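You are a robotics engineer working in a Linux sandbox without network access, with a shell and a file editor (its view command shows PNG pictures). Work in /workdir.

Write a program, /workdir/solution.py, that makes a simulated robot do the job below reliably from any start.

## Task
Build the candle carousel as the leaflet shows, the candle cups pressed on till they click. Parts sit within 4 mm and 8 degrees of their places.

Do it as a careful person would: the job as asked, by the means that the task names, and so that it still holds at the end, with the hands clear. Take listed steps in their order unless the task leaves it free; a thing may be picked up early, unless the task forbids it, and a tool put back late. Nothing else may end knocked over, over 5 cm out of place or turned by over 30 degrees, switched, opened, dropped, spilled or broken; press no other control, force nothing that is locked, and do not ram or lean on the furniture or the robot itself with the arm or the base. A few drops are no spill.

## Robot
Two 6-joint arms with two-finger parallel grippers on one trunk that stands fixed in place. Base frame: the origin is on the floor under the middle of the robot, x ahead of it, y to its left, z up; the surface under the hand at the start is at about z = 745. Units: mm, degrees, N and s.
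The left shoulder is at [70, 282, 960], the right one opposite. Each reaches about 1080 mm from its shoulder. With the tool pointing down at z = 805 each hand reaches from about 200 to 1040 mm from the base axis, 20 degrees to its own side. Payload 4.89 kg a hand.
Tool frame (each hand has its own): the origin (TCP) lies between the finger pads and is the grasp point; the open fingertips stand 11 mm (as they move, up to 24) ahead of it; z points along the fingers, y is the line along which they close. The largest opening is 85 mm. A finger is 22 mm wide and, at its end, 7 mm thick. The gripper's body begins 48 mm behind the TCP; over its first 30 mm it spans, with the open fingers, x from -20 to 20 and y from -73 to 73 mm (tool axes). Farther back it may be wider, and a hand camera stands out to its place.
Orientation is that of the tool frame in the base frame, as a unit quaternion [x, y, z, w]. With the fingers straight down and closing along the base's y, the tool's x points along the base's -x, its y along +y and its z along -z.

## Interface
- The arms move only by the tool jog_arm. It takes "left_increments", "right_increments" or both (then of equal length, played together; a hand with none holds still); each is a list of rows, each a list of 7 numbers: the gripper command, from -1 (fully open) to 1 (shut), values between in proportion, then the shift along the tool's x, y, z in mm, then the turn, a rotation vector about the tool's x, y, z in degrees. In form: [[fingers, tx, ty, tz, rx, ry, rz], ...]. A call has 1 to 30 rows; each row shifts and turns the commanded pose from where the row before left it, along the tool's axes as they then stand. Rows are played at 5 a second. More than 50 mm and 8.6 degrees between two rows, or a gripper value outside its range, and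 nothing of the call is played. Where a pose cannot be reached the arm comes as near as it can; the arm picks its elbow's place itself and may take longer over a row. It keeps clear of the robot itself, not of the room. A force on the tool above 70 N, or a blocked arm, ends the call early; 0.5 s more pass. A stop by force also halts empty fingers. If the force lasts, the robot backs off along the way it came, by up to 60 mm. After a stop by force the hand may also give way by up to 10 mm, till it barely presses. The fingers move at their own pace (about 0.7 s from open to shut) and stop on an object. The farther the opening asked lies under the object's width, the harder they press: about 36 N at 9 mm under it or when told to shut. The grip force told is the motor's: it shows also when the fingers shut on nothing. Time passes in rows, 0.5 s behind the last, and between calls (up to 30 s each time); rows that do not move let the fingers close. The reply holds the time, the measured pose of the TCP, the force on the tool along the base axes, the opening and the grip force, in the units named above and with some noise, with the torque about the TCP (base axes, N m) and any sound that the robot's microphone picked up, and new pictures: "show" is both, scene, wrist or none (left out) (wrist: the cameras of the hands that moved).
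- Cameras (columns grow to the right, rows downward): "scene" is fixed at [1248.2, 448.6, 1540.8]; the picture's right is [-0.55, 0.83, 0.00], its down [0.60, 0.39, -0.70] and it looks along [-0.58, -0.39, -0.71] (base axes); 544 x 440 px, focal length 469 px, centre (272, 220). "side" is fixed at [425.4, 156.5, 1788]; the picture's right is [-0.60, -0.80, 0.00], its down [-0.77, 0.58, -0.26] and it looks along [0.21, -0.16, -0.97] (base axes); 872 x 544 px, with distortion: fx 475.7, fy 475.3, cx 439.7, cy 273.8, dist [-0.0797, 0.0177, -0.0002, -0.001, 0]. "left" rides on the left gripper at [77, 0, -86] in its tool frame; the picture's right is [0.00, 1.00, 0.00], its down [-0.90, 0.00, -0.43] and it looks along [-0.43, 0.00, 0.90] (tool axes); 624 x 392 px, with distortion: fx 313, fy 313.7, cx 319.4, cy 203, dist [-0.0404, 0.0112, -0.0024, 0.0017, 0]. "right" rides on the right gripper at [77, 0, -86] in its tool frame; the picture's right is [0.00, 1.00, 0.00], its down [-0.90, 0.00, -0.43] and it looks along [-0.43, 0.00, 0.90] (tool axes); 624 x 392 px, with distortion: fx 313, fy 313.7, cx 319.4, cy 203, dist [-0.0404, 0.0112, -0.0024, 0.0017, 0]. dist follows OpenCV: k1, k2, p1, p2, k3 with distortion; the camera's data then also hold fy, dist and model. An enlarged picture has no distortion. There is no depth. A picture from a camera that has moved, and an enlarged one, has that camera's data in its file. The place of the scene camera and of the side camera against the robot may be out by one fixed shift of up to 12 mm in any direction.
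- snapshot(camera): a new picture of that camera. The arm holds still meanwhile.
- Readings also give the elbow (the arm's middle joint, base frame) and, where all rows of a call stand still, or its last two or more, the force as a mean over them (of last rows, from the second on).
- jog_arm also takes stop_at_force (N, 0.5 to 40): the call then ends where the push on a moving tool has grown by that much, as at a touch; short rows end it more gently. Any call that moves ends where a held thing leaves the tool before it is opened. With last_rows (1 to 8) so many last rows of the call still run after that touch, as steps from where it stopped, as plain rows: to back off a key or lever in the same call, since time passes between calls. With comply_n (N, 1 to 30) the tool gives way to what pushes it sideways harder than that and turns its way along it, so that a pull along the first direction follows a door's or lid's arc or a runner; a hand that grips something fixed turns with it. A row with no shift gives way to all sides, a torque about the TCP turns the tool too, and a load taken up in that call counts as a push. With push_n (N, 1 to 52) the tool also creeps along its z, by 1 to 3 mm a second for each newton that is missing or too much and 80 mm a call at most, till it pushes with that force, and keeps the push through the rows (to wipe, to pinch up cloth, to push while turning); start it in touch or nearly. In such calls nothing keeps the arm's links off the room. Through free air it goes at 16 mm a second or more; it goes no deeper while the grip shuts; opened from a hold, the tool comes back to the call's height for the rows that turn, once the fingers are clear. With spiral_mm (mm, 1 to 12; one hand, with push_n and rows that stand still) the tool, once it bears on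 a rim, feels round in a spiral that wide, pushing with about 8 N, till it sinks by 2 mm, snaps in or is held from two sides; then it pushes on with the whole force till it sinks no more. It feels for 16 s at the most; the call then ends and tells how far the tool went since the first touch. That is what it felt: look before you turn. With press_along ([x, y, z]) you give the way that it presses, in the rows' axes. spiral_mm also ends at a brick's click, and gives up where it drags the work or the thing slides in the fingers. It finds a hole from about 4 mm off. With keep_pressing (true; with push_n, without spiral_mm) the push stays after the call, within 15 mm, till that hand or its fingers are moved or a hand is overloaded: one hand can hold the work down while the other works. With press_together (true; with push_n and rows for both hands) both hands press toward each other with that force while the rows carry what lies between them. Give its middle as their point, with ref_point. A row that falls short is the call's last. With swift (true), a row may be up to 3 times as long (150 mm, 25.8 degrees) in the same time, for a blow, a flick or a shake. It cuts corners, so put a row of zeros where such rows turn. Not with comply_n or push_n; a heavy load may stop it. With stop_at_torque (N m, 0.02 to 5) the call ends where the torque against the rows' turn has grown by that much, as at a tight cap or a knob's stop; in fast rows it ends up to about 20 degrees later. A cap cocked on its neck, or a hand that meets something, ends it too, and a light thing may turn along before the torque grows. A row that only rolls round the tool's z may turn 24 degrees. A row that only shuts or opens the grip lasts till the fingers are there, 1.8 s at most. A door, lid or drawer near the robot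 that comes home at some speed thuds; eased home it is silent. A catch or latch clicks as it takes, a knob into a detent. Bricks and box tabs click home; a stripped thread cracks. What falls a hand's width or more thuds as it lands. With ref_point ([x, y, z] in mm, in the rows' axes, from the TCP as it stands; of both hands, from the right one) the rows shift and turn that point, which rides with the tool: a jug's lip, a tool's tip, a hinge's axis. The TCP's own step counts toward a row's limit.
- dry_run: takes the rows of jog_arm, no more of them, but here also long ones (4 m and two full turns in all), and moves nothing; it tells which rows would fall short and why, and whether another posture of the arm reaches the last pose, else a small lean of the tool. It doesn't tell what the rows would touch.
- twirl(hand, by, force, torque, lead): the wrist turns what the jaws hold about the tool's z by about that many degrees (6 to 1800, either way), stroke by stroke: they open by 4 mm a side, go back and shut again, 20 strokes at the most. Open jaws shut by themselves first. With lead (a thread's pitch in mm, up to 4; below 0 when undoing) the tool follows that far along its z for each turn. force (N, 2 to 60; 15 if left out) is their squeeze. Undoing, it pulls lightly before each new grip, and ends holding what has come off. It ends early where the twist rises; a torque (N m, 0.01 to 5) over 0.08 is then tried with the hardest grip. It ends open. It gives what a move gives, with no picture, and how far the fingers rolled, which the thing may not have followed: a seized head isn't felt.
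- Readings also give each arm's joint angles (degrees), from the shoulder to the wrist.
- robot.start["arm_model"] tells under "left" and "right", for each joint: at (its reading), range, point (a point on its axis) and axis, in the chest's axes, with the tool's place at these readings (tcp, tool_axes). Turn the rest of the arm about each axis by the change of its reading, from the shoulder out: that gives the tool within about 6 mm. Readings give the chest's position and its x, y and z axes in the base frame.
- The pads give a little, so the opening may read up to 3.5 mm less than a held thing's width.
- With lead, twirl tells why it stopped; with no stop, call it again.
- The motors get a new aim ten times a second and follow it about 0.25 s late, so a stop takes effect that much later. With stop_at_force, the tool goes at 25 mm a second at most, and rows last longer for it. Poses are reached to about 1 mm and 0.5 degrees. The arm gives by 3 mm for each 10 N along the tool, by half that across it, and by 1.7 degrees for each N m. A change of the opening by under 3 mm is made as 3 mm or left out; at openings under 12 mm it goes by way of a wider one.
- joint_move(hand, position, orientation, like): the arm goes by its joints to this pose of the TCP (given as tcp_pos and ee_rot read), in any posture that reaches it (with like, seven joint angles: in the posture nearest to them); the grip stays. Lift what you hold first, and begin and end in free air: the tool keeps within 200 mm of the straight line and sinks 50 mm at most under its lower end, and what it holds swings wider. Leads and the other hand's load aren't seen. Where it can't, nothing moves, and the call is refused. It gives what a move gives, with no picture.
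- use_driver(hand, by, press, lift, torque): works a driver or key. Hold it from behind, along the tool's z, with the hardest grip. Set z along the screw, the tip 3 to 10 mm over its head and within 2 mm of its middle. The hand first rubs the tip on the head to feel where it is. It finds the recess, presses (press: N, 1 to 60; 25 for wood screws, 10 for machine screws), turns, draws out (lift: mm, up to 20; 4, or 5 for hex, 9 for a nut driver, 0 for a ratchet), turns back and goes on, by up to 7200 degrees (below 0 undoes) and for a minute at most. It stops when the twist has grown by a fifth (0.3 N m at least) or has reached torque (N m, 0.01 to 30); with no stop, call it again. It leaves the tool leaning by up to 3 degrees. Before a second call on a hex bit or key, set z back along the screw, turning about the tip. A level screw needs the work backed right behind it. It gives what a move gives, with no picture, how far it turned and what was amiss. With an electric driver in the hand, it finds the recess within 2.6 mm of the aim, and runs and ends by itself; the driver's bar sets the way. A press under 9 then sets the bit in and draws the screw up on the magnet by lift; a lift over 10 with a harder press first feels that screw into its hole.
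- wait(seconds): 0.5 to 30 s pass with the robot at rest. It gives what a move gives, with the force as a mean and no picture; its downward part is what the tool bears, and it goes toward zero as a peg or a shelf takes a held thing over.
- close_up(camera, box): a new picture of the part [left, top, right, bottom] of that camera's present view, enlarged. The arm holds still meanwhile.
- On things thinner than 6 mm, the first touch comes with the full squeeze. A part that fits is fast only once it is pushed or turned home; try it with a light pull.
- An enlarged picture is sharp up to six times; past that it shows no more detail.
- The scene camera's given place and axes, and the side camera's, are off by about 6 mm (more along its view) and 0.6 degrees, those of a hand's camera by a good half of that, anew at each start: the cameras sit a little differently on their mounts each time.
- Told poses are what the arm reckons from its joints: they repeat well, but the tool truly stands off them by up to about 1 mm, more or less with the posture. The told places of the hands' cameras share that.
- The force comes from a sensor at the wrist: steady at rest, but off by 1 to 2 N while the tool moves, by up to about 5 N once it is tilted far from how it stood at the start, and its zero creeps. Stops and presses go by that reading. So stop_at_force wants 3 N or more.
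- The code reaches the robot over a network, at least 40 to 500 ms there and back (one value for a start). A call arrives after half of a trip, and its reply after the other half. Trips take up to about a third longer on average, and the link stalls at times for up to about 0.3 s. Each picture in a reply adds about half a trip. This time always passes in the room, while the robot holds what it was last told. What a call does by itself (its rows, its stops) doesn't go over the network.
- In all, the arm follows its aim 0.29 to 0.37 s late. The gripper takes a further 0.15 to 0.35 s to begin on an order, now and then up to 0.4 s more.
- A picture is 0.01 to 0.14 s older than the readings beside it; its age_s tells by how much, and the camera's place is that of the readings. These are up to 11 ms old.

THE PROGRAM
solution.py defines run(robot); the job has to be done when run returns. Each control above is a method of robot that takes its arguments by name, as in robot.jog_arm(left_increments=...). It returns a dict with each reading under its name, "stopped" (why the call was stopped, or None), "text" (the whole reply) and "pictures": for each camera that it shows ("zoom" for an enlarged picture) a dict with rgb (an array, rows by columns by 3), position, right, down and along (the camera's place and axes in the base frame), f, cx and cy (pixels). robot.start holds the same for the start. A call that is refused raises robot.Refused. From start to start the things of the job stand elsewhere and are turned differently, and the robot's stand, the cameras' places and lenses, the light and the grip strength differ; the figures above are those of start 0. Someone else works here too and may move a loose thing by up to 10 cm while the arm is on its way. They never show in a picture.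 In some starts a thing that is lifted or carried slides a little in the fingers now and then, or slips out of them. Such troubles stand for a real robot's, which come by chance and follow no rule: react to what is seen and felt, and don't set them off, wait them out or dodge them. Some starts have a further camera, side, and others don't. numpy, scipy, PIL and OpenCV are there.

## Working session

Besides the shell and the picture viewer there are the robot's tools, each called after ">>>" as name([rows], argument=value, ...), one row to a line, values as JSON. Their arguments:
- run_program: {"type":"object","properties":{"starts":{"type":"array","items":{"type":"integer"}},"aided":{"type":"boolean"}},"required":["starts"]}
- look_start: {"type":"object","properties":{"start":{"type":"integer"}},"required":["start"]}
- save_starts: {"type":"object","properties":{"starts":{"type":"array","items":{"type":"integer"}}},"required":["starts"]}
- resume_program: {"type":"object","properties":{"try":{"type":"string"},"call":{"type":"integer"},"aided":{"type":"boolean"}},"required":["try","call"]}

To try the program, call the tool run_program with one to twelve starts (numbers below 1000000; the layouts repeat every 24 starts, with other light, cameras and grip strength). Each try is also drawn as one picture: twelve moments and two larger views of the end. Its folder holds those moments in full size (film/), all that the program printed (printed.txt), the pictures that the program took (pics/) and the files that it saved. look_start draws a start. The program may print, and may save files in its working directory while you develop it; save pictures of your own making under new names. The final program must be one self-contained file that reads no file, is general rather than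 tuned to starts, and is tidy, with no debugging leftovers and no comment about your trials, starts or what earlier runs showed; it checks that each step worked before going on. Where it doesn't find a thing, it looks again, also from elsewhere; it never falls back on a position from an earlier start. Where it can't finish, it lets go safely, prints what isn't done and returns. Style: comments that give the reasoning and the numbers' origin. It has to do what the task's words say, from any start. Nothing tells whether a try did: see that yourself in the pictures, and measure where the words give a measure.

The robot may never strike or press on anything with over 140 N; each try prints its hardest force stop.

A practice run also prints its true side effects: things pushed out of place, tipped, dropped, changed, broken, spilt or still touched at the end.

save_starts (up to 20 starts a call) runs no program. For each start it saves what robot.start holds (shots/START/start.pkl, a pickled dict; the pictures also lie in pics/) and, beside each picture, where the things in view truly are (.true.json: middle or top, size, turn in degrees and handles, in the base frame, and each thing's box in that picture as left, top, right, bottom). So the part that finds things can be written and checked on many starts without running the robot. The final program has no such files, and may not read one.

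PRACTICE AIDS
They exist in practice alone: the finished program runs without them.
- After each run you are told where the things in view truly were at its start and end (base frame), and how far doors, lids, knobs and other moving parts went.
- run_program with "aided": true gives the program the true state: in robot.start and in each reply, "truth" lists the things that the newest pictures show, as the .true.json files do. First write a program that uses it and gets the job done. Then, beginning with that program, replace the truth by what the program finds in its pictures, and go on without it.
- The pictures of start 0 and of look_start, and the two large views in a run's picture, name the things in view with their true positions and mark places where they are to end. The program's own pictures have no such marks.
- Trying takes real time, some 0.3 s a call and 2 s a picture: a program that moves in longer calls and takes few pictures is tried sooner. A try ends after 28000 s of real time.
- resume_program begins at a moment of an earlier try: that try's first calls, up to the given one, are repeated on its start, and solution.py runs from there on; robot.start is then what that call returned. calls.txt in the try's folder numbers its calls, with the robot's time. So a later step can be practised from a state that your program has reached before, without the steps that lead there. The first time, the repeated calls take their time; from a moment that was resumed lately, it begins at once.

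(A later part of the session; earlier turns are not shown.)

```bash
cd /workdir; cat src/g_layout.py src/h_find.py
```

```text
# ---------------------------------------------------------------------------------------------
# Finding the mat and the leaflet, and how a hand camera truly sits.
# ---------------------------------------------------------------------------------------------

def whole_view(picture):
    """A view from a camera's whole picture, with the lens distortion taken out."""
    if picture.get("dist") is None:
        return View(picture)
    lens, plain = (np.array([[picture["f"], 0, picture["cx"]], [0, fy, picture["cy"]], [0, 0, 1]])
                   for fy in (picture.get("fy", picture["f"]), picture["f"]))
    return View({**picture, "rgb": cv2.undistort(picture["rgb"], lens, np.array(picture["dist"]), None, plain)})


def find_mat(views):
    """The mat's pose to about 10 mm, or None: a teal oblong with the base near its middle, in a plan of the room."""
    cell, height = 8.0, TABLE_HEIGHT + MAT_THICKNESS
    plan = np.array(corners(np.arange(-300, 1600, cell), np.arange(-1300, 1300, cell), [height]))
    teal = np.zeros(len(plan), bool)
    for view in views:
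        light, red, blue = sample(tones(cv2.blur(view.rgb, (3, 3))), view.project(plan)).T
        teal |= view.sees(plan) & (red < -0.12) & (np.abs(blue) < -0.45 * red) & (light < 5.05)
    plan = plan.reshape(len(np.unique(plan[:, 0])), -1, 3)
    steps = np.arange(-62, 63) * cell
    best, found = 0.25 * np.prod(2 * MAT.high[:2] / cell), None
    for yaw in np.arange(-90, 90, 1.5):
        local = move(turn(Z, -yaw), corners(steps, steps, [0]))
        outside = np.max(np.abs(local[:, :2]) - MAT.high[:2], 1)
        wanted = np.where((outside < 0) & (norm(local - BASE_ON_MAT[:3, 3]) > BASE.high[0]), 1.0, -1.0) * (outside < 40)
        score = cv2.filter2D(teal.reshape(plan.shape[:2]).astype(np.float32), -1, wanted.reshape(len(steps), -1),
                             borderType=cv2.BORDER_CONSTANT)
        if score.max() > best:
            best, found = score.max(), shift(plan.reshape(-1, 3)[score.argmax()]) @ turn(Z, yaw)
    return found


def fit_mount(base, doubt, views):
    """How a hand camera sits on its mount, and where the base is, from views of the base.

    The base stands still while the hand turns about it, so only the true mount agrees with all views.
    doubt: how many mm the base's given height may be out.
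    """
    guess, prior, mount = base, belief((15, 15, doubt), (0.1, 0.1, 5)), np.eye(4)
    for view in views:
        view.camera = view.told
    for reach in (18, 14, 10, 7, 5, 5, 3, 3, 2, 2, 1.2, 1.2, 0.7, 0.7, 0.5):
        info, pull = np.zeros((12, 12)), np.zeros(12)
        info[:6, :6], info[6:, 6:] = prior, belief(4, 0.5)
        pull[:6], pull[6:] = prior @ offset(guess, base), info[6:, 6:] @ offset(np.eye(4), mount)
        for view in views:
            pivot, rot = base[:3, 3], view.camera[:3, :3]
            h, g = edge_terms(*visible_edges(BASE, base, view), base, view, reach, pivot)
            # Moving the camera looks the same as moving the base the other way.
            effect = np.block([[rot, -skew(pivot - view.eye) @ rot], [np.zeros((3, 3)), rot]])
            rows = np.hstack([np.eye(6), -effect])
            info, pull = info + rows.T @ h @ rows, pull + rows.T @ g
        step = np.linalg.solve(info, pull)
        base = nudged(base, step[:6], base[:3, 3])
        mount = mount @ nudged(np.eye(4), step[6:], np.zeros(3))
        for view in views:
            view.camera = view.told @ mount
    return mount, base


def stereo_points(a, b):
    """Where the features that two views share lie in space."""
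    sift = cv2.SIFT_create(contrastThreshold=0.02)
    (spots_a, looks_a), (spots_b, looks_b) = (sift.detectAndCompute(cv2.cvtColor(v.rgb, cv2.COLOR_RGB2GRAY), None)
                                              for v in (a, b))
    if min(len(spots_a), len(spots_b)) < 2:
        return np.zeros((0, 3))
    pairs = np.array([(spots_a[m.queryIdx].pt, spots_b[m.trainIdx].pt)
                      for m, second in cv2.BFMatcher().knnMatch(looks_a, looks_b, k=2)
                      if m.distance < 0.8 * second.distance]).reshape(-1, 2, 2)
    u, v = a.rays(pairs[:, 0]), b.rays(pairs[:, 1])
    square = np.cross(u, v)
    depth = np.sum(np.cross(b.eye - a.eye, v) * square, 1) / np.maximum(norm(square) ** 2, 1e-9)
    meet = np.abs(unit(square) @ (b.eye - a.eye)) < 1.5
    return (a.eye + depth[:, None] * u)[meet & (depth > 0)]


def find_leaflet(views, mat):
    """The room that the leaflet and its easel take up, or None. Its print gives points on its plane."""
    found = [stereo_points(*two) for two in itertools.combinations(views, 2)]
    points = move(inv(mat), np.vstack([np.zeros((0, 3)), *found]))
    points = points[np.all((points > [140, -450, 15]) & (points < [550, 450, 300]), 1)]
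    if len(points) < 60:
        return None
    a, b, c = points[np.random.default_rng(0).integers(len(points), size=(3, 200))]
    normals = unit(np.cross(b - a, c - a))
    flat = np.abs(normals @ points.T - np.sum(normals * a, 1, keepdims=True)) < 3
    flat &= np.abs(normals[:, 2:] - 0.5) < 0.3  # The easel leans back, so its normal points a little upward.
    points = points[flat[flat.sum(1).argmax()]]
    if len(points) < 50:
        return None
    middle = points.mean(0)
    normal = np.linalg.svd(points - middle, full_matrices=False)[2][2]
    side = unit(np.cross(Z, normal))
    up = np.cross(normal, side) * np.sign(np.cross(normal, side)[2])
    foot = middle - up * (middle[2] + MAT_THICKNESS) / up[2]
    # The sheet is 420 mm wide and reaches 305 mm up the slope; the print ends 10 mm short of its sides.
    first, last = np.percentile((points - foot) @ side, [0.5, 99.5])
    ends = (min(last + 10 - 420, first - 10), max(first - 10 + 420, last + 10))
    section = [0 * Z, 305 * up, 200 * unit(up * [1, 1, 0])]
    return hull("white", [foot + end * side + p for end in ends for p in section], 50).placed(mat)


# ---------------------------------------------------------------------------------------------
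# Finding loose parts: colour proposes, edges decide.
# ---------------------------------------------------------------------------------------------

# Each paint's tones less the mat's, and their spread over light and shade, as measured on the parts.
# Taking off the mat's tones takes off the camera's brightness and colour cast.
PAINTS = {"teal": ((0, 0, 0), (0.35, 0.04, 0.04)),
          "white": ((0.58, 0.295, 0.012), (0.28, 0.03, 0.032)),
          "beige": ((0.55, 0.34, -0.075), (0.4, 0.035, 0.03)),
          "brass": ((-0.05, 0.43, -0.65), (0.6, 0.2, 0.19)),
          "brown": ((-0.05, 0.5, -0.125), (0.3, 0.055, 0.06)),
          "wood": ((-0.05, 0.44, -0.22), (0.45, 0.075, 0.05)),
          "green": ((-0.32, -0.085, -0.205), (0.25, 0.05, 0.04)),
          "red": ((-0.4, 1.1, 0), (0.4, 0.24, 0.06))}  # Steel mirrors the mat and has no colour to go by.
TELLING_PAINT = {"cup": "brass", "spindle": "brass", "turntable": "white", "tree": "green", "candle": "red",
                 "hub": "brown", "vane": "beige", "finial": "brass"}

# The ways in which each part comes to rest. A vane looks nearly the same upside down, which is told apart
# from close by; it lies on its blade, leans on something, or stands on the end of its block.
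ON_END = turn(Y, -90)
DISC_TILTS = (0, 35, -35, 80)  # Which side is up is told by the boss and the pegs.
RESTS = {kind: [turn(Y, tilt) for tilt in tilts] for kind, tilts in
         {"cup": (0, 30, -30, 97, -97, 180), "spindle": (0, 92.7), "turntable": DISC_TILTS, "tree": (0, 95, -95),
          "candle": (0, 90, -90), "hub": DISC_TILTS, "finial": (0, 92, -92)}.items()}
RESTS["vane"] = [turn(Y, 8) @ turn(X, -27), turn(X, 33), turn(Y, -11) @ turn(X, 90), ON_END]


def mat_tint(views, mat, blockers):
    """The mat's tones in the pictures of one camera."""
    points = move(mat, MAT.skin[MAT.skin[:, 5] > 0.9, :3])
    return np.median(np.vstack([sample(tones(view.rgb), view.project(points[view.sees(points, blockers)]))
                                for view in views]), 0)


@functools.lru_cache(None)
def coated(shape, paint):
    """The piece of a shape that has one paint."""
    own = shape.paint == paint
    solids = list(itertools.compress(shape.solids, shape.coats == paint))
    return Shape(solids, [paint], shape.edges[:0], shape.skin[own], shape.paint[own])


class Evidence:
    """For one view: how much more each pixel looks like a paint than like what is known to be there."""

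    def __init__(self, view, room, known):
        self.view = view
        self.tones = tones(cv2.pyrDown(view.rgb)) - view.tint.astype(np.float32)
        rows, columns = (np.arange(0, n, 2) for n in self.tones.shape[:2])
        uv = 2.0 * np.stack(np.meshgrid(columns, rows), -1).reshape(-1, 2) + 1
        floor = view.at_height(uv, room.mat[2, 3] - MAT_THICKNESS)

        def mask(inside):
            """Enlarged to the size of the tones, and grown a little, as no outline is exact."""
            grown = cv2.dilate(inside.reshape(len(rows), -1).astype(np.uint8), np.ones((3, 3)))
            return np.kron(grown, np.ones((2, 2), np.float32))[:len(self.tones), :self.tones.shape[1]]

        local = move(inv(room.mat), floor)
        on_mat = hidden(floor, view.eye, [(MAT, room.mat)])
        beyond = np.any(((local < TABLE.low) | (local > TABLE.high))[:, :2], 1) | (view.rays(uv)[:, 2] > 0)
        self.counts = 1 - mask(hidden(floor, view.eye, [*view.blockers, (room.leaflet, np.eye(4))]))
        self.backdrop = np.maximum.reduce([self.likeness("teal") * mask(on_mat), self.likeness("white") * mask(~on_mat),
                                           0.3 + 0.4 * mask(beyond)])
        for paint in PAINTS:
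            covered = hidden(floor, view.eye, [(coated(shape, paint), t) for shape, t in known if paint in shape.coats])
            if covered.any():
                self.backdrop = np.maximum(self.backdrop, self.likeness(paint) * mask(covered))

    def likeness(self, *paints):
        """From 0 to 1, how much each pixel looks like one of these paints."""
        misses = [np.square((self.tones - mean) / spread) @ np.ones(3, np.float32)
                  for mean, spread in np.float32([PAINTS[paint] for paint in paints if paint in PAINTS])]
        return 1 / (1 + (np.min(misses, 0) / 6) ** 2)

    @functools.lru_cache(24)
    def chart(self, paints):
        return cv2.merge([(self.likeness(*paints) - self.backdrop) * self.counts, self.counts])

    def at(self, paints, points):
        """The evidence at these points, from -1 to 1, and 1 where the view can tell at all."""
        return sample(self.chart(paints), self.view.project(points) / 2)


FLIP = shift(15 * Z) @ turn(X, 180)


def right_side_up(t, views, blockers):
    """A vane's pose, or the one that has it upside down if close views agree better with that."""
    shape = SHAPES["vane"]
    views = [view for view in views if view.scale(t[:3, 3]) > 3]
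    if not views:
        return t
    poses = [fit(shape, guess, views, belief(1, 2), 1.2, blockers) for guess in (t, t @ FLIP)]
    return max(poses, key=lambda t: support(shape, t, views, blockers, 0.25) + 0.01 * t[2, 2])


@functools.lru_cache(None)
def crown(disc):
    """A disc with the edges of its boss and pegs alone."""
    return Shape(disc.solids, disc.coats, disc.edges[disc.edges[:, 2] > 7], disc.skin, disc.paint)


def look_alikes(shape, t):
    """Sets of poses in which a lying round part covers much the same place.

    A squat one may point any way. A long one may lie end for end, and with either end propped up.
    """
    middle = move(t, shape.middle)
    if shape.radius < 20:
        return [[turn_about(middle, Z, yaw) @ t for yaw in range(0, 360, 15)]]
    return [[turn_about(middle, np.cross(Z, t[:3, 2]), way + pitch) @ shift(rise * Z) @ t @ shift(slide * Z)
             for slide, rise in corners(range(-8, 9, 4), (-3, 0, 3))] for way, pitch in corners((0, 180), (-15, 0, 15))]


class Sighting:
    """A part at a pose, with the share of its edges and of its colour that the views confirm."""

    def __init__(self, kind, t, edges, colour):
        self.kind, self.pose, self.edges, self.colour = kind, t, edges, colour
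        self.centre = move(t, SHAPES[kind].middle)
        self.score = edges + 0.5 * colour

    def __bool__(self):
        return bool(self.edges > 0.45 and self.score > 0.65)


def overlap(shape, t, other, other_pose, slack):
    """Whether half of one shape lies inside the other, or within `slack` mm of it."""
    if norm(move(t, shape.middle) - move(other_pose, other.middle)) > shape.radius + other.radius:
        return False
    return any(np.mean(a.distance(move(frame, b.skin[:, :3])) < slack) > 0.5
               for a, b, frame in ((shape, other, inv(t) @ other_pose), (other, shape, inv(other_pose) @ t)))


@functools.lru_cache(None)
def coloured_skin(shape):
    """Some 130 of a shape's skin points that have a colour, and its paints."""
    skin = shape.skin[np.isin(shape.paint, list(PAINTS))]
    return np.random.default_rng(0).permutation(skin)[:130], tuple(sorted(set(shape.paint)))


class Finder:
    """Looks through some views for parts; the things in `but` are not taken as known."""

    def __init__(self, room, views, but=()):
        known = room.blockers(*but)
        self.room, self.views, self.known = room, views, known
        self.evidence = functools.lru_cache(None)(lambda view: Evidence(view, room, known))
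        self.random = np.random.default_rng(1)

    def best_views(self, point):
        near = point + np.array(corners((-12, 12), (-12, 12), (-6, 6)))
        merits = [view.sees(near).mean() ** 2 * view.scale(point) for view in self.views]
        return [self.views[k] for k in np.argsort(merits)[::-1][:4] if merits[k] > 0]

    def colour(self, shape, poses, views):
        """For each pose: the evidence for the shape's paints, summed over its picture, and its mean."""
        skin, paints = coloured_skin(shape)
        points = move_each(poses, skin[:, :3]).astype(np.float32)
        total = np.zeros((len(poses), 2))
        for view in views:
            toward = np.einsum("ij,ijk->ik", unit(view.eye - points[:, 0]), poses[:, :3, :3])
            facing = np.maximum(toward @ skin[:, 3:].T, 0)
            if len(poses) == 1:  # too slow for many
                facing *= ~hidden(points[0] + skin[:, 3:] @ poses[0, :3, :3].T, view.eye, self.known)
            total += (facing[:, None] @ self.evidence(view).at(paints, points))[:, 0]
        return total[:, 0], total[:, 0] / np.maximum(total[:, 1], 3)

    def judge(self, kind, t, views=None):
        shape = SHAPES[kind]
        views = self.best_views(move(t, shape.middle)) if views is None else views
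        return Sighting(kind, t, support(shape, t, views, self.known), self.colour(shape, t[None], views)[1][0])

    def seeds(self, paint, low, high):
        """Places where the views agree on a paint, the clearest first, in a box of the mat's frame."""
        xs, ys = np.arange(low[0], high[0], 3.0), np.arange(low[1], high[1], 3.0)
        # Parts lie on the table, the mat, a stand or the base, or on a disc of the carousel.
        discs = [part.pose[:3, 3] for part in self.room.parts if part.parent and part.kind in PEG_PERIOD]
        heights = [-2, 7, 16, 26] + [disc[2] - self.room.mat[2, 3] + 13 for disc in discs]
        points = move(self.room.mat, np.stack(np.meshgrid(xs, ys, heights, indexing="ij"), -1))
        borne = points[..., 2] > self.room.floor(points)
        for k, disc in enumerate(discs, 4):
            borne[:, :, k] = norm(points[:, :, k] - disc) < 90
        total = sum((self.evidence(view).at((paint,), points) for view in self.views), np.zeros((*borne.shape, 2)))
        # Another part's paint in front of the place gives -0.3, and is not to count against it.
        layers = (total[..., 0] + 0.3 * total[..., 1]) / np.maximum(total[..., 1], 1.6) * borne
        layers = cv2.GaussianBlur(layers.astype(np.float32), (0, 0), 1.2).reshape(layers.shape)
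        strength, points = layers.ravel(), points.reshape(-1, 3)
        order = np.flatnonzero(strength > 0.36)
        order = order[np.argsort(-strength[order])]
        while len(order):
            yield points[order[0]]
            order = order[norm((points[order] - points[order[0]]) * [1, 1, 0.3]) > 14]

    def guess(self, kind, rest, seed, views):
        """The pose near one way of resting that covers the most colour round a seed, by trial and selection."""
        shape, random = SHAPES[kind], self.random
        own = shape.skin[shape.paint == TELLING_PAINT[kind], :3]
        # Round parts are listed lying both ways, so half a turn covers them.
        count, span, firm = (700, 2 * np.pi, 0.04) if kind == "vane" else (250, np.pi, 0.2)
        poses = np.tile(rest, (count, 1, 1))
        poses[:, :3, :3] = Rotation.from_euler("z", random.uniform(0, span, (count, 1))).as_matrix() @ rest[:3, :3]
        poses[:, :3, 3] = seed - np.einsum("ijk,ik->ij", poses[:, :3, :3], own[random.integers(len(own), size=count)])
        for size in shape.radius / 40 * np.array([5, 4, 3, 0, 0, 0, 0]) + [1.5, 1.2, 1, 1.5, 1, 0.7, 0]:
            feet = move_each(poses, shape.corners[::len(shape.corners) // 60 + 1])
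            gap = (feet[..., 2] - self.room.floor(feet)).min(1)
            poses[:, 2, 3] -= np.minimum(gap, 0)
            askew = angle_between(poses[:, 2, :3], rest[2, :3])
            merit = self.colour(shape, poses, views)[0]
            merit -= np.abs(merit) * (firm * (askew / 25) ** 2 + 0.002 * np.clip(gap, 0, 20))
            poses = poses[np.tile(np.argsort(-merit)[:6], 25)]
            spread = size * np.r_[1, 1, 0.7, np.array([1, 1, 1.5]) / max(shape.radius, 25)]
            steps = random.normal(size=(len(poses), 6)) * spread
            steps[:6] = 0
            middles = move_each(poses, shape.middle[None])[:, 0]
            poses[:, :3, :3] = Rotation.from_rotvec(steps[:, 3:]).as_matrix() @ poses[:, :3, :3]
            poses[:, :3, 3] = middles + steps[:, :3] - poses[:, :3, :3] @ shape.middle
        return poses[0]

    def refine(self, kind, t, views, reach=3.0):
        """A pose fitted to the edges. With a reach over 2 mm, other ways round are tried as well."""
        shape = SHAPES[kind]
        if kind == "spindle" and reach > 2:  # Its colour gives only the place of its collar.
            collar = move(t, COLLAR_TOP * Z)
            turns = [turn(Z, a) @ RESTS[kind][1] for a in np.arange(0, 360, 2.5)] if t[2, 2] < 0.7 else [np.eye(4)]
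            t = max((shift(collar) @ r @ shift(-COLLAR_TOP * Z) for r in turns),
                    key=lambda t: support(shape, t, views[:2], slack=2))
        t = fit(shape, t, views, belief(3, 8), reach, self.known)
        if kind in PEG_PERIOD:
            sides = [t, t @ shift(6 * Z) @ turn(X, 180)] if reach > 2 else [t]
            t = max((self.pegs_fitted(kind, t, views) for t in sides), key=lambda t: self.side_merit(kind, t, views))
        if kind == "vane" and reach > 2:
            t = right_side_up(t, views, self.known)
        return self.judge(kind, t, views)

    def pegs_fitted(self, kind, t, views):
        """A disc's pose with its pegs tried all round."""
        turns = [t @ turn(Z, a) for a in np.arange(0, PEG_PERIOD[kind], 4)]
        t = max(turns, key=lambda t: support(crown(SHAPES[kind]), t, views[:2], self.known, 1.2))
        return fit(SHAPES[kind], t, views, belief(2, 3), 1.5, self.known)

    def side_merit(self, kind, t, views):
        """A disc counts as upside down only if no boss and pegs show, and if there is room for them underneath."""
        feet = move(t, SHAPES[kind].corners)
        if np.min(feet[:, 2] - self.room.floor(feet)) < -6:
            return -1.0
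        return max(support(crown(SHAPES[kind]), t, views, self.known), 0.3 * (t[2, 2] < -0.5))

    def explain(self, kinds, seed):
        """Sightings of these kinds at a seed."""
        views = self.best_views(seed)
        guesses = [(kind, self.guess(kind, rest, seed, views)) for kind in kinds for rest in RESTS[kind]]
        covers = [self.colour(SHAPES[kind], t[None], views)[1][0] for kind, t in guesses]
        return self.sightings([g for g, cover in zip(guesses, covers) if cover > max(0.2, 0.6 * max(covers))], views)

    def sightings(self, guesses, views):
        """What comes of some guesses (kind, pose). Colour tells where a part lies, but hardly which way it points."""
        seen = [self.refine(kind, t, views) for kind, t in guesses]
        if all(s.edges < 0.6 for s in seen):
            for kind, t in guesses:
                if kind in ("cup", "tree", "candle", "finial") and abs(t[2, 2]) < 0.95:
                    for poses in look_alikes(SHAPES[kind], t):
                        best = max(poses, key=lambda t: support(SHAPES[kind], t, views[:2], slack=1.8))
                        seen.append(self.refine(kind, best, views))
        return seen

    def find(self, wanted, low, high):
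        """The best sightings in a box of the mat's frame; `wanted` tells how many of each kind at most."""
        seen = []
        for paint in sorted({TELLING_PAINT[kind] for kind in wanted}):
            # Cup and finial are both brass, so either is tried against the other.
            kinds = [kind for kind in KIT if TELLING_PAINT[kind] == paint and (kind in wanted or kind != "spindle")]
            fresh = (seed for seed in self.seeds(paint, low, high) if not any(
                s.edges > 0.6 and SHAPES[s.kind].distance(move(inv(s.pose), seed[None]))[0] < 9 for s in seen))
            for seed in itertools.islice(fresh, 4 + 3 * sum(wanted.get(kind, 0) for kind in kinds)):
                seen += filter(None, self.explain(kinds, seed))
        chosen = []
        for s in sorted(seen, key=lambda s: -s.score):
            taken = [(*other, 1) for other in self.known] + [(SHAPES[c.kind], c.pose, 5) for c in chosen]
            if (sum(c.kind == s.kind for c in chosen) < wanted.get(s.kind, 0)
                    and not any(overlap(SHAPES[s.kind], s.pose, *other) for other in taken)):
                chosen.append(s)
        return chosen
```

```bash
cd /workdir; cat src/i_plan.py
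```

```text
# ---------------------------------------------------------------------------------------------
# Choosing a grasp that serves both to take a part and to put it somewhere.
# ---------------------------------------------------------------------------------------------

# The turns about its z axis that leave a part as it was; round parts are tried every 15 degrees.
SPINS = {kind: np.arange(0, 360, {**PEG_PERIOD, "vane": 360}.get(kind, 15)) for kind in KIT}
# The widest stretch of a round part that the pads can get at: its diameter, and from and to which height.
BANDS = {"cup": (21, 7.5, 21), "spindle": (5, 30, 137), "turntable": (18, 6, 23), "tree": (21.8, 12, 20),
         "candle": (13.8, 1, 46), "hub": (19.8, 6, 23.5), "finial": (18, 0.7, 11)}
# Where else a part may be taken, the best place first.
OTHER_HEIGHTS = {"spindle": (10, 50, 125), "tree": (4, 30), "candle": (3, 44)}
BITE_SPOTS = {kind: np.outer([(low + high) / 2, *OTHER_HEIGHTS.get(kind, ())], Z)
              for kind, (_, low, high) in BANDS.items()}
BITE_SPOTS["vane"] = np.array([(0, 0, 7.5), (22, 0, 8), (48, 0, 8)])
STEEPEST = 80.0  # the tool's greatest tilt from upright; beyond it the wrist comes down to the table


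class Grasp:
    """hold: the part's pose in the tool's frame. Grasps of a family differ only in where the pads lie."""

    def __init__(self, hold, width, opening, cost=0.0, family=0, rough=False):
        self.hold, self.width, self.opening, self.cost, self.family = hold, width, opening, cost, family
        self.pitch, self.rough = angle_between(hold[:3, 2], -Z), rough
        # Shut farther than this, the fingers are empty. The pads give by 3.5 mm; in a rough grasp a part may twist.
        self.narrowest = min(width - 3.7, 5.0 if rough else np.inf)


def grip_sites(kind):
    """Rows (frame with y along the line of closing, width, the points that pads can bear on, pitches)."""
    if kind == "vane":  # The block's sides; its ends, with one fingertip just short of the blade; its top and bottom.
        return [(shift(7.5 * Z) @ turn(X, roll) @ turn(Z, yaw + side), width,
                 np.array(corners(np.arange(-x, x + 1), [0], np.arange(-z, z + 1))), range(-180, 180, 15))
                for roll, yaw, width, x, z in ((0, 0, 11.1, 7, 7), (0, 90, 15.1, 5, 7), (90, 0, 15, 7, 5))
                for side in (0, 180)]
    width, low, high = BANDS[kind]
    line = np.array(corners([0], [0], np.arange(low, high + 0.1)))
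    if kind not in PEG_PERIOD:
        return [(np.eye(4), width, line, range(-90, 91, 15))]
    # A disc is taken by its boss, or by its 6 mm rim if it lies upside down.
    rim = np.array(corners(np.arange(-2, 3), [0], np.arange(-6, 7)))
    return [(np.eye(4), width, line, range(-45, 46, 15)),
            *((shift([40, 0, 3]) @ turn(Y, 90) @ turn(Z, side), 6, rim, [0]) for side in (-90, 90))]


def pad_places(points, width, patch, rot):
    """A few ways to lay the pads on a patch at one pitch, as (shift in the tool's frame, cost).

    The cost falls as the pads cover more. Besides the best way, there are those that
    give up some of it to keep the fingertips back from whatever the part lies on.
    """
    tip, patch, points = fingertip(width), move(rot, patch), move(rot, points)
    shifts = np.array(corners(np.arange(-10 - patch[:, 0].max(), 10 - patch[:, 0].min()), [0],
                              tip - np.arange(patch[:, 2].min() + 2, patch[:, 2].max() + 12)))
    shifts = shifts[::len(shifts) // 1500 + 1]
    x, _, z = (patch + shifts[:, None]).transpose(2, 0, 1)
    covered = np.clip(np.minimum.reduce([11 - np.abs(x), tip - 0.5 - z, z - tip + 38]) / 3, 0, 1)
    size = covered.sum(1) ** (0.5 if len(patch) > 120 else 1)
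    costs = 24 / np.clip(size, 1, 22) + 0.04 * np.abs(np.sum(covered * x, 1) / (covered.sum(1) + 1e-6))
    # Nothing that stands out beyond the patch may lie under a pad, and nothing may reach the palm.
    proud = points[np.abs(np.abs(points[:, 1]) - width / 2 - 8.5) < 8]
    x, _, z = (proud + shifts[:, None]).transpose(2, 0, 1)
    costs[np.any((np.abs(x) < 12) & (z < tip + 1), 1) | (size < 4.5)] = np.inf
    x, _, z = (points[::5] + shifts[:, None]).transpose(2, 0, 1)
    costs[np.any((np.abs(x) < 26) & (z < -40), 1)] = np.inf
    ahead = [side for side in move(rot, [X, -X, Z, -Z]) if side[2] > 0.1]
    # To stand up a part whose band is under 15 mm long, the fingers have to clear both its side and its foot.
    if len(patch) < 15 and abs(rot[2, 2]) < 0.6:
        ahead += list(move(rot, [np.sign(rot[2, 0]) * X * share - Z for share in (0, 1)]))
    chosen = {int(np.argmin(costs - weight * shifts @ side))
              for side in ahead for weight in (0.01, 0.12, 0.25, 0.45, 0.65, 1)}
    return [(shifts[k], costs[k]) for k in sorted(chosen) if np.isfinite(costs[k])]


@functools.lru_cache(None)
def grasps(kind):
    """All grasps of a kind of part. At no pitch the fingers come straight down on it."""
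    shape, found, family = SHAPES[kind], [], 0
    for frame, width, patch, pitches in grip_sites(kind):
        for pitch, spin in itertools.product(pitches, range(0, PEG_PERIOD.get(kind, 15), 15)):
            family += 1
            rot, own = turn(Y, 180 + pitch), inv(frame) @ turn(Z, spin)
            steep = 0.4 * min(abs(pitch) / 45, 1.5) ** 2
            for at, cost in pad_places(move(own, shape.points), width, patch, rot):
                hold = shift(at) @ rot @ own
                for opening in (round(width + 13), round(width + 7)):
                    if gripper(opening).distance(move(hold, shape.points)).min() > 1:
                        unseen = 0.6 * (move(hold, shape.middle)[0] > 18)  # A blade under the camera is out of view.
                        found.append(Grasp(hold, width, opening, cost + steep + unseen, family))
    return found


def crowding(gaps, least=TIGHTEST):
    """The cost of working with so little room."""
    return np.where(gaps < least, np.inf, np.maximum(5.5 - gaps, 0) ** 2 / 10)


def bites(points, places):
    """For each place (x, z) of the fingertips: the least and the greatest y of the points between the pads,
    and how far the hold is from square, as the tangent of the friction angle that it needs.

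    That angle is the slant of the line between the two contacts, or of a face that the rim of a pad comes down on.
    """
    x, y, z = points.T
    depth = np.minimum(11 - np.abs(x - places[:, :1]), places[:, 1:] - z)
    sides, contacts, slopes = [], [], []
    for sign in (-1, 1):
        inner, actual, outer = (np.where(depth > margin, sign * y, -99).max(1) for margin in (2, 0, -1.5))
        near = (depth > 0) & (sign * y > actual[:, None] - 0.7)
        contacts.append([[np.where(near, way * v, -99).max(1) for way in (1, -1)] for v in (x, z)])
        sides.append(sign * actual)
        slopes.append((outer - inner) / 3.5)
    apart = np.maximum(-(np.array(contacts[0]) + np.array(contacts[1])[:, ::-1]).min(1), 0)
    width = sides[1] - sides[0]
    return *sides, np.where(width > 1, np.maximum(norm(apart.T) / np.maximum(width, 1), np.max(slopes, 0)), np.inf)


def rough_grasps(room, arm, part, random):
    """Grasps that take a part as it lies, by whatever corners the hand can get at. They serve only to move it."""
    toward, spots = heading(part.centre - arm.kin.shoulder), BITE_SPOTS[part.kind]
    points = move(part.pose, part.shape.points[::len(part.shape.points) // 1200 + 1])
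    places = np.array(corners(np.arange(-8, 9, 4), np.arange(-2, 9, 2)))
    rows, tools = [], []
    for family, ((aside, tilt), yaw, spot) in enumerate(itertools.product(
            [(0, 0), *corners(range(0, 360, 45), (13, 27)), (0, 42)], range(0, 180, 15), spots)):
        frame = shift(move(part.pose, spot)) @ leaning(toward + aside, tilt, yaw + random.uniform(0, 15))
        local = move(inv(frame), points)
        low, high, slant = bites(local[np.abs(local[:, 0]) < 21], places)
        for k in np.flatnonzero((slant < 0.62) & (high - low < 64)):  # A candle may be taken by its two ends.
            width = high[k] - low[k]
            tip = frame @ shift([places[k, 0], (low[k] + high[k]) / 2, places[k, 1] - fingertip(width)])
            cost = 4 + 4 * slant[k] + 0.05 * abs(places[k, 0]) + 0.15 * (8 - places[k, 1]) + norm(spot - spots[0]) / 15
            cost += max(width - 36, 0) / 5
            for side, slack in itertools.product((0, 180), (12, 6)):
                tools.append(tip @ turn(Z, side))
                rows.append((width, 2 * np.ceil((width + slack) / 2), cost, 2 * family + side // 180))
    widths, openings, costs, families = np.reshape(rows, (-1, 4)).T
    tools, gaps = np.reshape(tools, (-1, 4, 4)), (openings - widths) / 2
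    near = np.vstack([move(thing.pose, thing.shape.points) for thing in room.things(part)])
    near = near[norm(near - part.centre) < 70][::3]
    good = room.elbow_room(arm, tools) > MARGIN
    for opening in np.unique(openings):
        for some in np.array_split(np.flatnonzero(good & (openings == opening)), 10):
            hand = fingers(int(opening))
            to_ground = room.ground.nearest(move_each(tools[some], hand.points[::3]), 6) + GROUND_GRACE
            to_things = hand.nearest(move_each(inv(tools[some]), np.vstack([near, points[::6]])), 6)
            gaps[some] = np.min([gaps[some], to_ground, to_things], 0)
    totals = np.where(good, costs + crowding(gaps), np.inf)
    order = np.argsort(totals)[:np.isfinite(totals).sum()]
    best = order[np.sort(np.unique(families[order], return_index=True)[1])][:200]
    return [Grasp(inv(tools[k]) @ part.pose, widths[k], int(openings[k]), costs[k], -1 - families[k], rough=True)
            for k in best]


def squared(kind, hold, planned, width):
    """What has become of a rough hold: the pads' distance tells whether the part has twisted to lie flat on them."""
    closing, centre = hold[1, :3], move(hold, BITE_SPOTS[kind][0])
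    frame, flat, *_ = min(grip_sites(kind),
                          key=lambda site: angle_between(site[0][:3, 1], closing) + 20 * abs(site[1] - width))
    if abs(width - planned) < abs(width - flat):
        return hold
    face = frame[:3, 1] if kind == "vane" else closing * [1, 1, 0]
    return shift(centre * [1, 0, 1]) @ swing(hold[:3, :3] @ face, Y) @ shift(-centre) @ hold


def strain(room, arm, tools):
    """What tool poses cost. An upright tool, a bent elbow and a wrist near its middle leave room for corrections."""
    q = arm.kin.solve(tools)[0]
    costs = (0.3 * (angle_between(tools[:, :3, 2], -Z) / 45) ** 2 + np.maximum(35 - q[:, 2], 0) / 20
             + np.maximum(np.abs(q[:, 4] - 90) - 50, 0) / 12
             + 0.3 * np.abs(q[:, 5]) / 180 + np.maximum(np.abs(q[:, 5]) - 160, 0) / 10)
    return np.where(room.elbow_room(arm, tools) > MARGIN, costs + arm.shyness(tools), np.inf)


class Stance:
    """A tool pose with a part at a target, and the straight moves from there into free air, loaded and open."""

    def __init__(self, grasp, target, tool, lift, retreat):
        self.grasp, self.target, self.tool, self.lift, self.retreat = grasp, target, tool, lift, retreat

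    def allows(self, room, arm, tool):
        """Whether a corrected pose is near enough to do without new planning. It isn't once the part has slid.

        Each degree moves the forearm by 5 mm, so its room is checked again.
        """
        change = offset(tool, self.tool)
        return norm(change[:3]) < 5 and np.degrees(norm(change[3:])) < 5 and room.elbow_room(arm, tool[None])[0] > 6


class Stances:
    """For each grasp, the tool poses that have a part at any of some targets, and their costs.

    Costs start from what is quick to tell and only rise, so the slow tests are run on the cheapest alone.
    """

    def __init__(self, room, arm, part, options, targets, penalties=0.0, drop=0.0, least=TIGHTEST):
        """drop: from how high over the mat the part may be let go, where a finger would be under it."""
        self.room, self.arm, self.part, self.options, self.least = room, arm, part, options, least
        self.spins = len(SPINS[part.kind])
        # A part that has fallen into the carousel may have to come out from under a disc.
        self.slants = (0, 0.6, 2.5) if targets[0] is part.pose and room.from_axis(part.centre) < 110 else (0,)
        self.poses = np.array([t @ turn(Z, a) for t in targets for a in SPINS[part.kind]])
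        self.hands = inv([grasp.hold for grasp in options])
        size = len(options), len(self.poses)
        self.raised, self.gaps, self.costs = np.zeros(size), np.full(size, -99.0), np.full(size, np.inf)
        for g, grasp in enumerate(options):
            ks = np.flatnonzero(angle_between(self.poses[:, :3, :3] @ self.hands[g, :3, 2], -Z) < STEEPEST)
            outline = move_each(self.tools(g, ks), gripper(grasp.opening).corners)
            lowest = outline[..., 2].min(1) - room.mat[2, 3]
            self.raised[g, ks] = up = np.clip(2 - lowest, 0, drop)
            # Nor may the hand hang below the table's edge, where its camera would see nothing.
            gaps = np.minimum(room.ground.nearest(outline + up[:, None, None] * Z, 6), lowest + up + MAT_THICKNESS)
            self.gaps[g, ks] = np.minimum(gaps + GROUND_GRACE, (grasp.opening - grasp.width) / 2)
        pairs = np.argwhere(self.gaps >= least)
        for batch in np.array_split(pairs, len(pairs) // 5000 + 1):  # All at once, they may take a gigabyte.
            self.costs[tuple(batch.T)] = strain(room, arm, self.tools(*batch.T))
        self.costs += np.repeat(np.broadcast_to(penalties, len(targets)), self.spins) + self.raised / 4
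        self.totals = self.costs + crowding(self.gaps, least)
        self.tested, self.found = np.zeros(size, bool), {}

    def tools(self, g, k):
        """The tool's poses with grasps g and the part at poses k."""
        tools = self.poses[k] @ self.hands[g]
        tools[..., 2, 3] += self.raised[g, k]
        return tools

    def settle(self, g):
        """The cheapest stance with one grasp if it has passed all tests; else runs the next test and gives None."""
        room, arm, part, grasp = self.room, self.arm, self.part, self.options[g]
        k = int(self.totals[g].argmin())
        if (g, k) in self.found:
            return self.found[g, k]
        others = room.things(part)
        if not self.tested[g, k]:
            untested = np.isfinite(self.totals[g]) & ~self.tested[g]
            some = [i for i in np.argsort(self.totals[g]) if untested[i]][:10]
            self.tested[g, some] = True
            gap = room.gaps(arm, self.tools(g, some), grasp.opening, things=others)
        else:
            some, tool = k, self.tools(g, k)
            there = Thing(part.kind, part.shape, tool @ grasp.hold)
            touching = [thing for thing in others if there.touches(thing)]
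            gap, outward = -99.0, unit((there.centre - room.base.centre) * [1, 1, 0])
            for slant in self.slants:
                if gap < self.least:
                    lift, gap = room.shaft(arm, tool, unit(Z + slant * outward), grasp.width, others,
                                           (part, grasp.hold), touching, self.least)
            retreat, open_gap = None, -99.0
            # Open fingers leave in the plane of their pads: as steeply as that allows, or else backward.
            for way, things in ((unit(Z - tool[2, 1] * tool[:3, 1]), others + [there]), (-tool[:3, 2], others)):
                if gap >= self.least > open_gap:
                    retreat, open_gap = room.shaft(arm, tool, way, grasp.opening, things, least=self.least)
            gap = min(gap, open_gap)
            self.found[g, k] = Stance(grasp, k // self.spins, tool, lift, retreat)
        self.gaps[g, some] = np.minimum(self.gaps[g, some], gap)
        self.totals[g] = self.costs[g] + crowding(self.gaps[g], self.least)
        return None


def cheapest(ends, limit=np.inf):
    """The cost and the stances of the best grasp for all these ends of a move, or None if it is over the limit."""
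    options = ends[0].options
    own, families = np.array([g.cost for g in options]), np.array([g.family for g in options])
    weary = np.zeros(len(options))
    for _ in range(700):
        totals = own + sum(end.totals.min(1) for end in ends)
        g = int(np.argmin(np.where(totals < limit, totals + weary, np.inf)))
        if not totals[g] < limit:
            break
        stances = list(itertools.takewhile(bool, (end.settle(g) for end in ends)))
        if len(stances) == len(ends):
            return totals[g], stances
        # A grasp that holds up is tested to the end. Like grasps fail alike, so other families get a turn first.
        weary[families == families[g]] += 0.03
        weary[g] = max(weary[g] - 0.15, -0.5)
    return None


def plan_move(room, part, options, handicaps, *targets):
    """(arm, stance for taking, stance for putting) to get a part to one of the targets, or None."""
    best, limit = None, np.inf
    for arm, handicap in sorted(handicaps.items(), key=lambda item: item[1]):
        hopeful = np.isfinite(Stances(room, arm, part, options, [part.pose]).totals).any(1)
        some = list(itertools.compress(options, hopeful))
        result = some and cheapest([Stances(room, arm, part, some, [part.pose]),
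                                    Stances(room, arm, part, some, *targets)], limit - handicap)
        if result:
            best, limit = (arm, *result[1]), result[0] + handicap
    return best


def lay_bys(room, part, rests, random):
    """Poses in which to put a part down on free spots of the mat for a new grasp, and their costs.

    The costs have some noise, so that a second go at a part doesn't repeat the first.
    """
    grid = move(room.mat, corners(np.arange(-120, 81, 20), np.arange(-380, 381, 20), [0]))
    taken = np.vstack([move(thing.pose, thing.shape.points[::7]) for thing in room.things(part)])
    free = np.array([norm(taken[:, :2] - spot[:2]).min() for spot in grid])
    away = room.from_axis(grid)
    costs = (np.maximum(60 - free, 0) / 15 + np.abs(away - 220) / 200 + norm(grid - part.centre) / 250
             + np.maximum(150 - room.from_edge(grid), 0) / 40)
    footprint = norm(move(rests[0], part.shape.corners - part.shape.middle)[:, :2]).max()
    costs[(free < footprint + 8) | (away < 150)] = np.inf
    spots, poses, penalties = [], [], []
    while np.isfinite(costs).any() and len(spots) < 8:
        spots.append((grid[costs.argmin()], costs.min()))
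        costs[norm(grid - spots[-1][0]) < 70] = np.inf
    for (spot, cost), (rank, rest) in itertools.product(spots, enumerate(rests)):
        lowest = move(rest, part.shape.corners)[:, 2].min()
        lying = shift(-move(rest, part.shape.middle) * [1, 1, 0] - lowest * Z) @ rest
        for yaw in np.arange(0, 360, 30) if part.kind in (*PEG_PERIOD, "vane") or rest[2, 2] < 1 else [0]:
            t = shift(spot) @ turn(Z, yaw) @ lying
            # The next grasp comes from the top, which had best lean toward the robot. A vane's leans to its left.
            top = np.cross(Z, t[:3, 0]) if part.kind == "vane" else t[:3, 2]
            poses.append(t)
            penalties.append(cost + 0.7 * rank + 1 + np.dot(top[:2], unit(spot[:2])) + random.uniform(0, 0.5))
    return poses, penalties


def shove_merit(room, part, points, stroke):
    """The room that a part gains by a stroke, less what stands in its way. 2 mm up, it is clear of what bears it."""
    slid = points + 2 * Z + np.linspace(0, 1, 9)[:, None, None] * stroke
    gaps = [thing.shape.nearest(move(inv(thing.pose), slid), 20) for thing in room.things(part)]
    gaps = np.min([*gaps, room.leaflet.nearest(slid, 20), room.ground.nearest(slid, 20) + 18], 0)
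    end = part.centre + stroke
    freedom = np.minimum([room.from_axis(end), room.from_edge(end), *room.leaflet.distance(end[None])], [130, 120, 80])
    return gaps[-1] + 4 * min(gaps.min() - min(gaps[0], 0), 0) + freedom.sum() / 3


def plan_shove(room, arms, part, random):
    """(arm, tool pose, way in, stroke) for the shut fingertips to push a part toward open ground, or None."""
    others, points = room.things(part), move(part.pose, part.shape.points[::len(part.shape.points) // 500 + 1])
    taken = np.vstack([move(thing.pose, thing.shape.points[::3]) for thing in others])
    taken = taken[norm(taken - part.centre) < part.shape.radius + 110]
    strokes = [ring(length, a) for length, a in corners((20, 35, 50), range(0, 360, 20))]
    strokes.sort(key=lambda stroke: random.uniform(0, 5) - shove_merit(room, part, points, stroke))
    for stroke, arm in itertools.product(strokes[:30], arms):
        ahead = (points - part.centre) @ unit(stroke)
        back = points[np.argmin(ahead + norm(points - part.centre - np.outer(ahead, unit(stroke))))]
        # Hands at random, upright or leaning, with their tips just behind the part and deep enough to catch it.
        draws = random.uniform((-18, -7, -6, 0, -10, 0), (-8, 7, 1, 360, 60, 360), (600, 6))
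        frame = shift(back) @ turn(Z, heading(stroke))
        tools = np.array([frame @ shift(tip) @ leaning(azimuth, max(tilt, 0), yaw)
                          for *tip, azimuth, tilt, yaw in draws]) @ shift(-fingertip(0) * Z)
        tools = tools[np.argsort(tools[:, 2, 3] * 0.2 + tools[:, 2, 2] + np.abs(draws[:, 1]) / 10)]
        for share, near in ((0, np.vstack([taken, points])), (1, taken), (0.5, taken)):
            moved = shift(share * stroke) @ tools
            free = fingers(0).nearest(move_each(inv(moved), near), 2) > TIGHTEST
            tips = move_each(moved, fingers(0).corners)
            free &= np.minimum(room.ground.nearest(tips, 2) + GROUND_GRACE, room.leaflet.nearest(tips, 2)) > TIGHTEST
            tools = tools[free & (room.elbow_room(arm, moved) > MARGIN)]
        for tool in tools[:12]:
            path = np.array([shift(share * stroke) @ tool for share in np.linspace(0, 1, 11)])
            if room.gaps(arm, path, 0, things=others).min() >= TIGHTEST:
                way, gap = room.shaft(arm, tool, -tool[:3, 2], 0, room.things())
                if gap >= TIGHTEST:
                    return arm, tool, way, stroke
    return None
```

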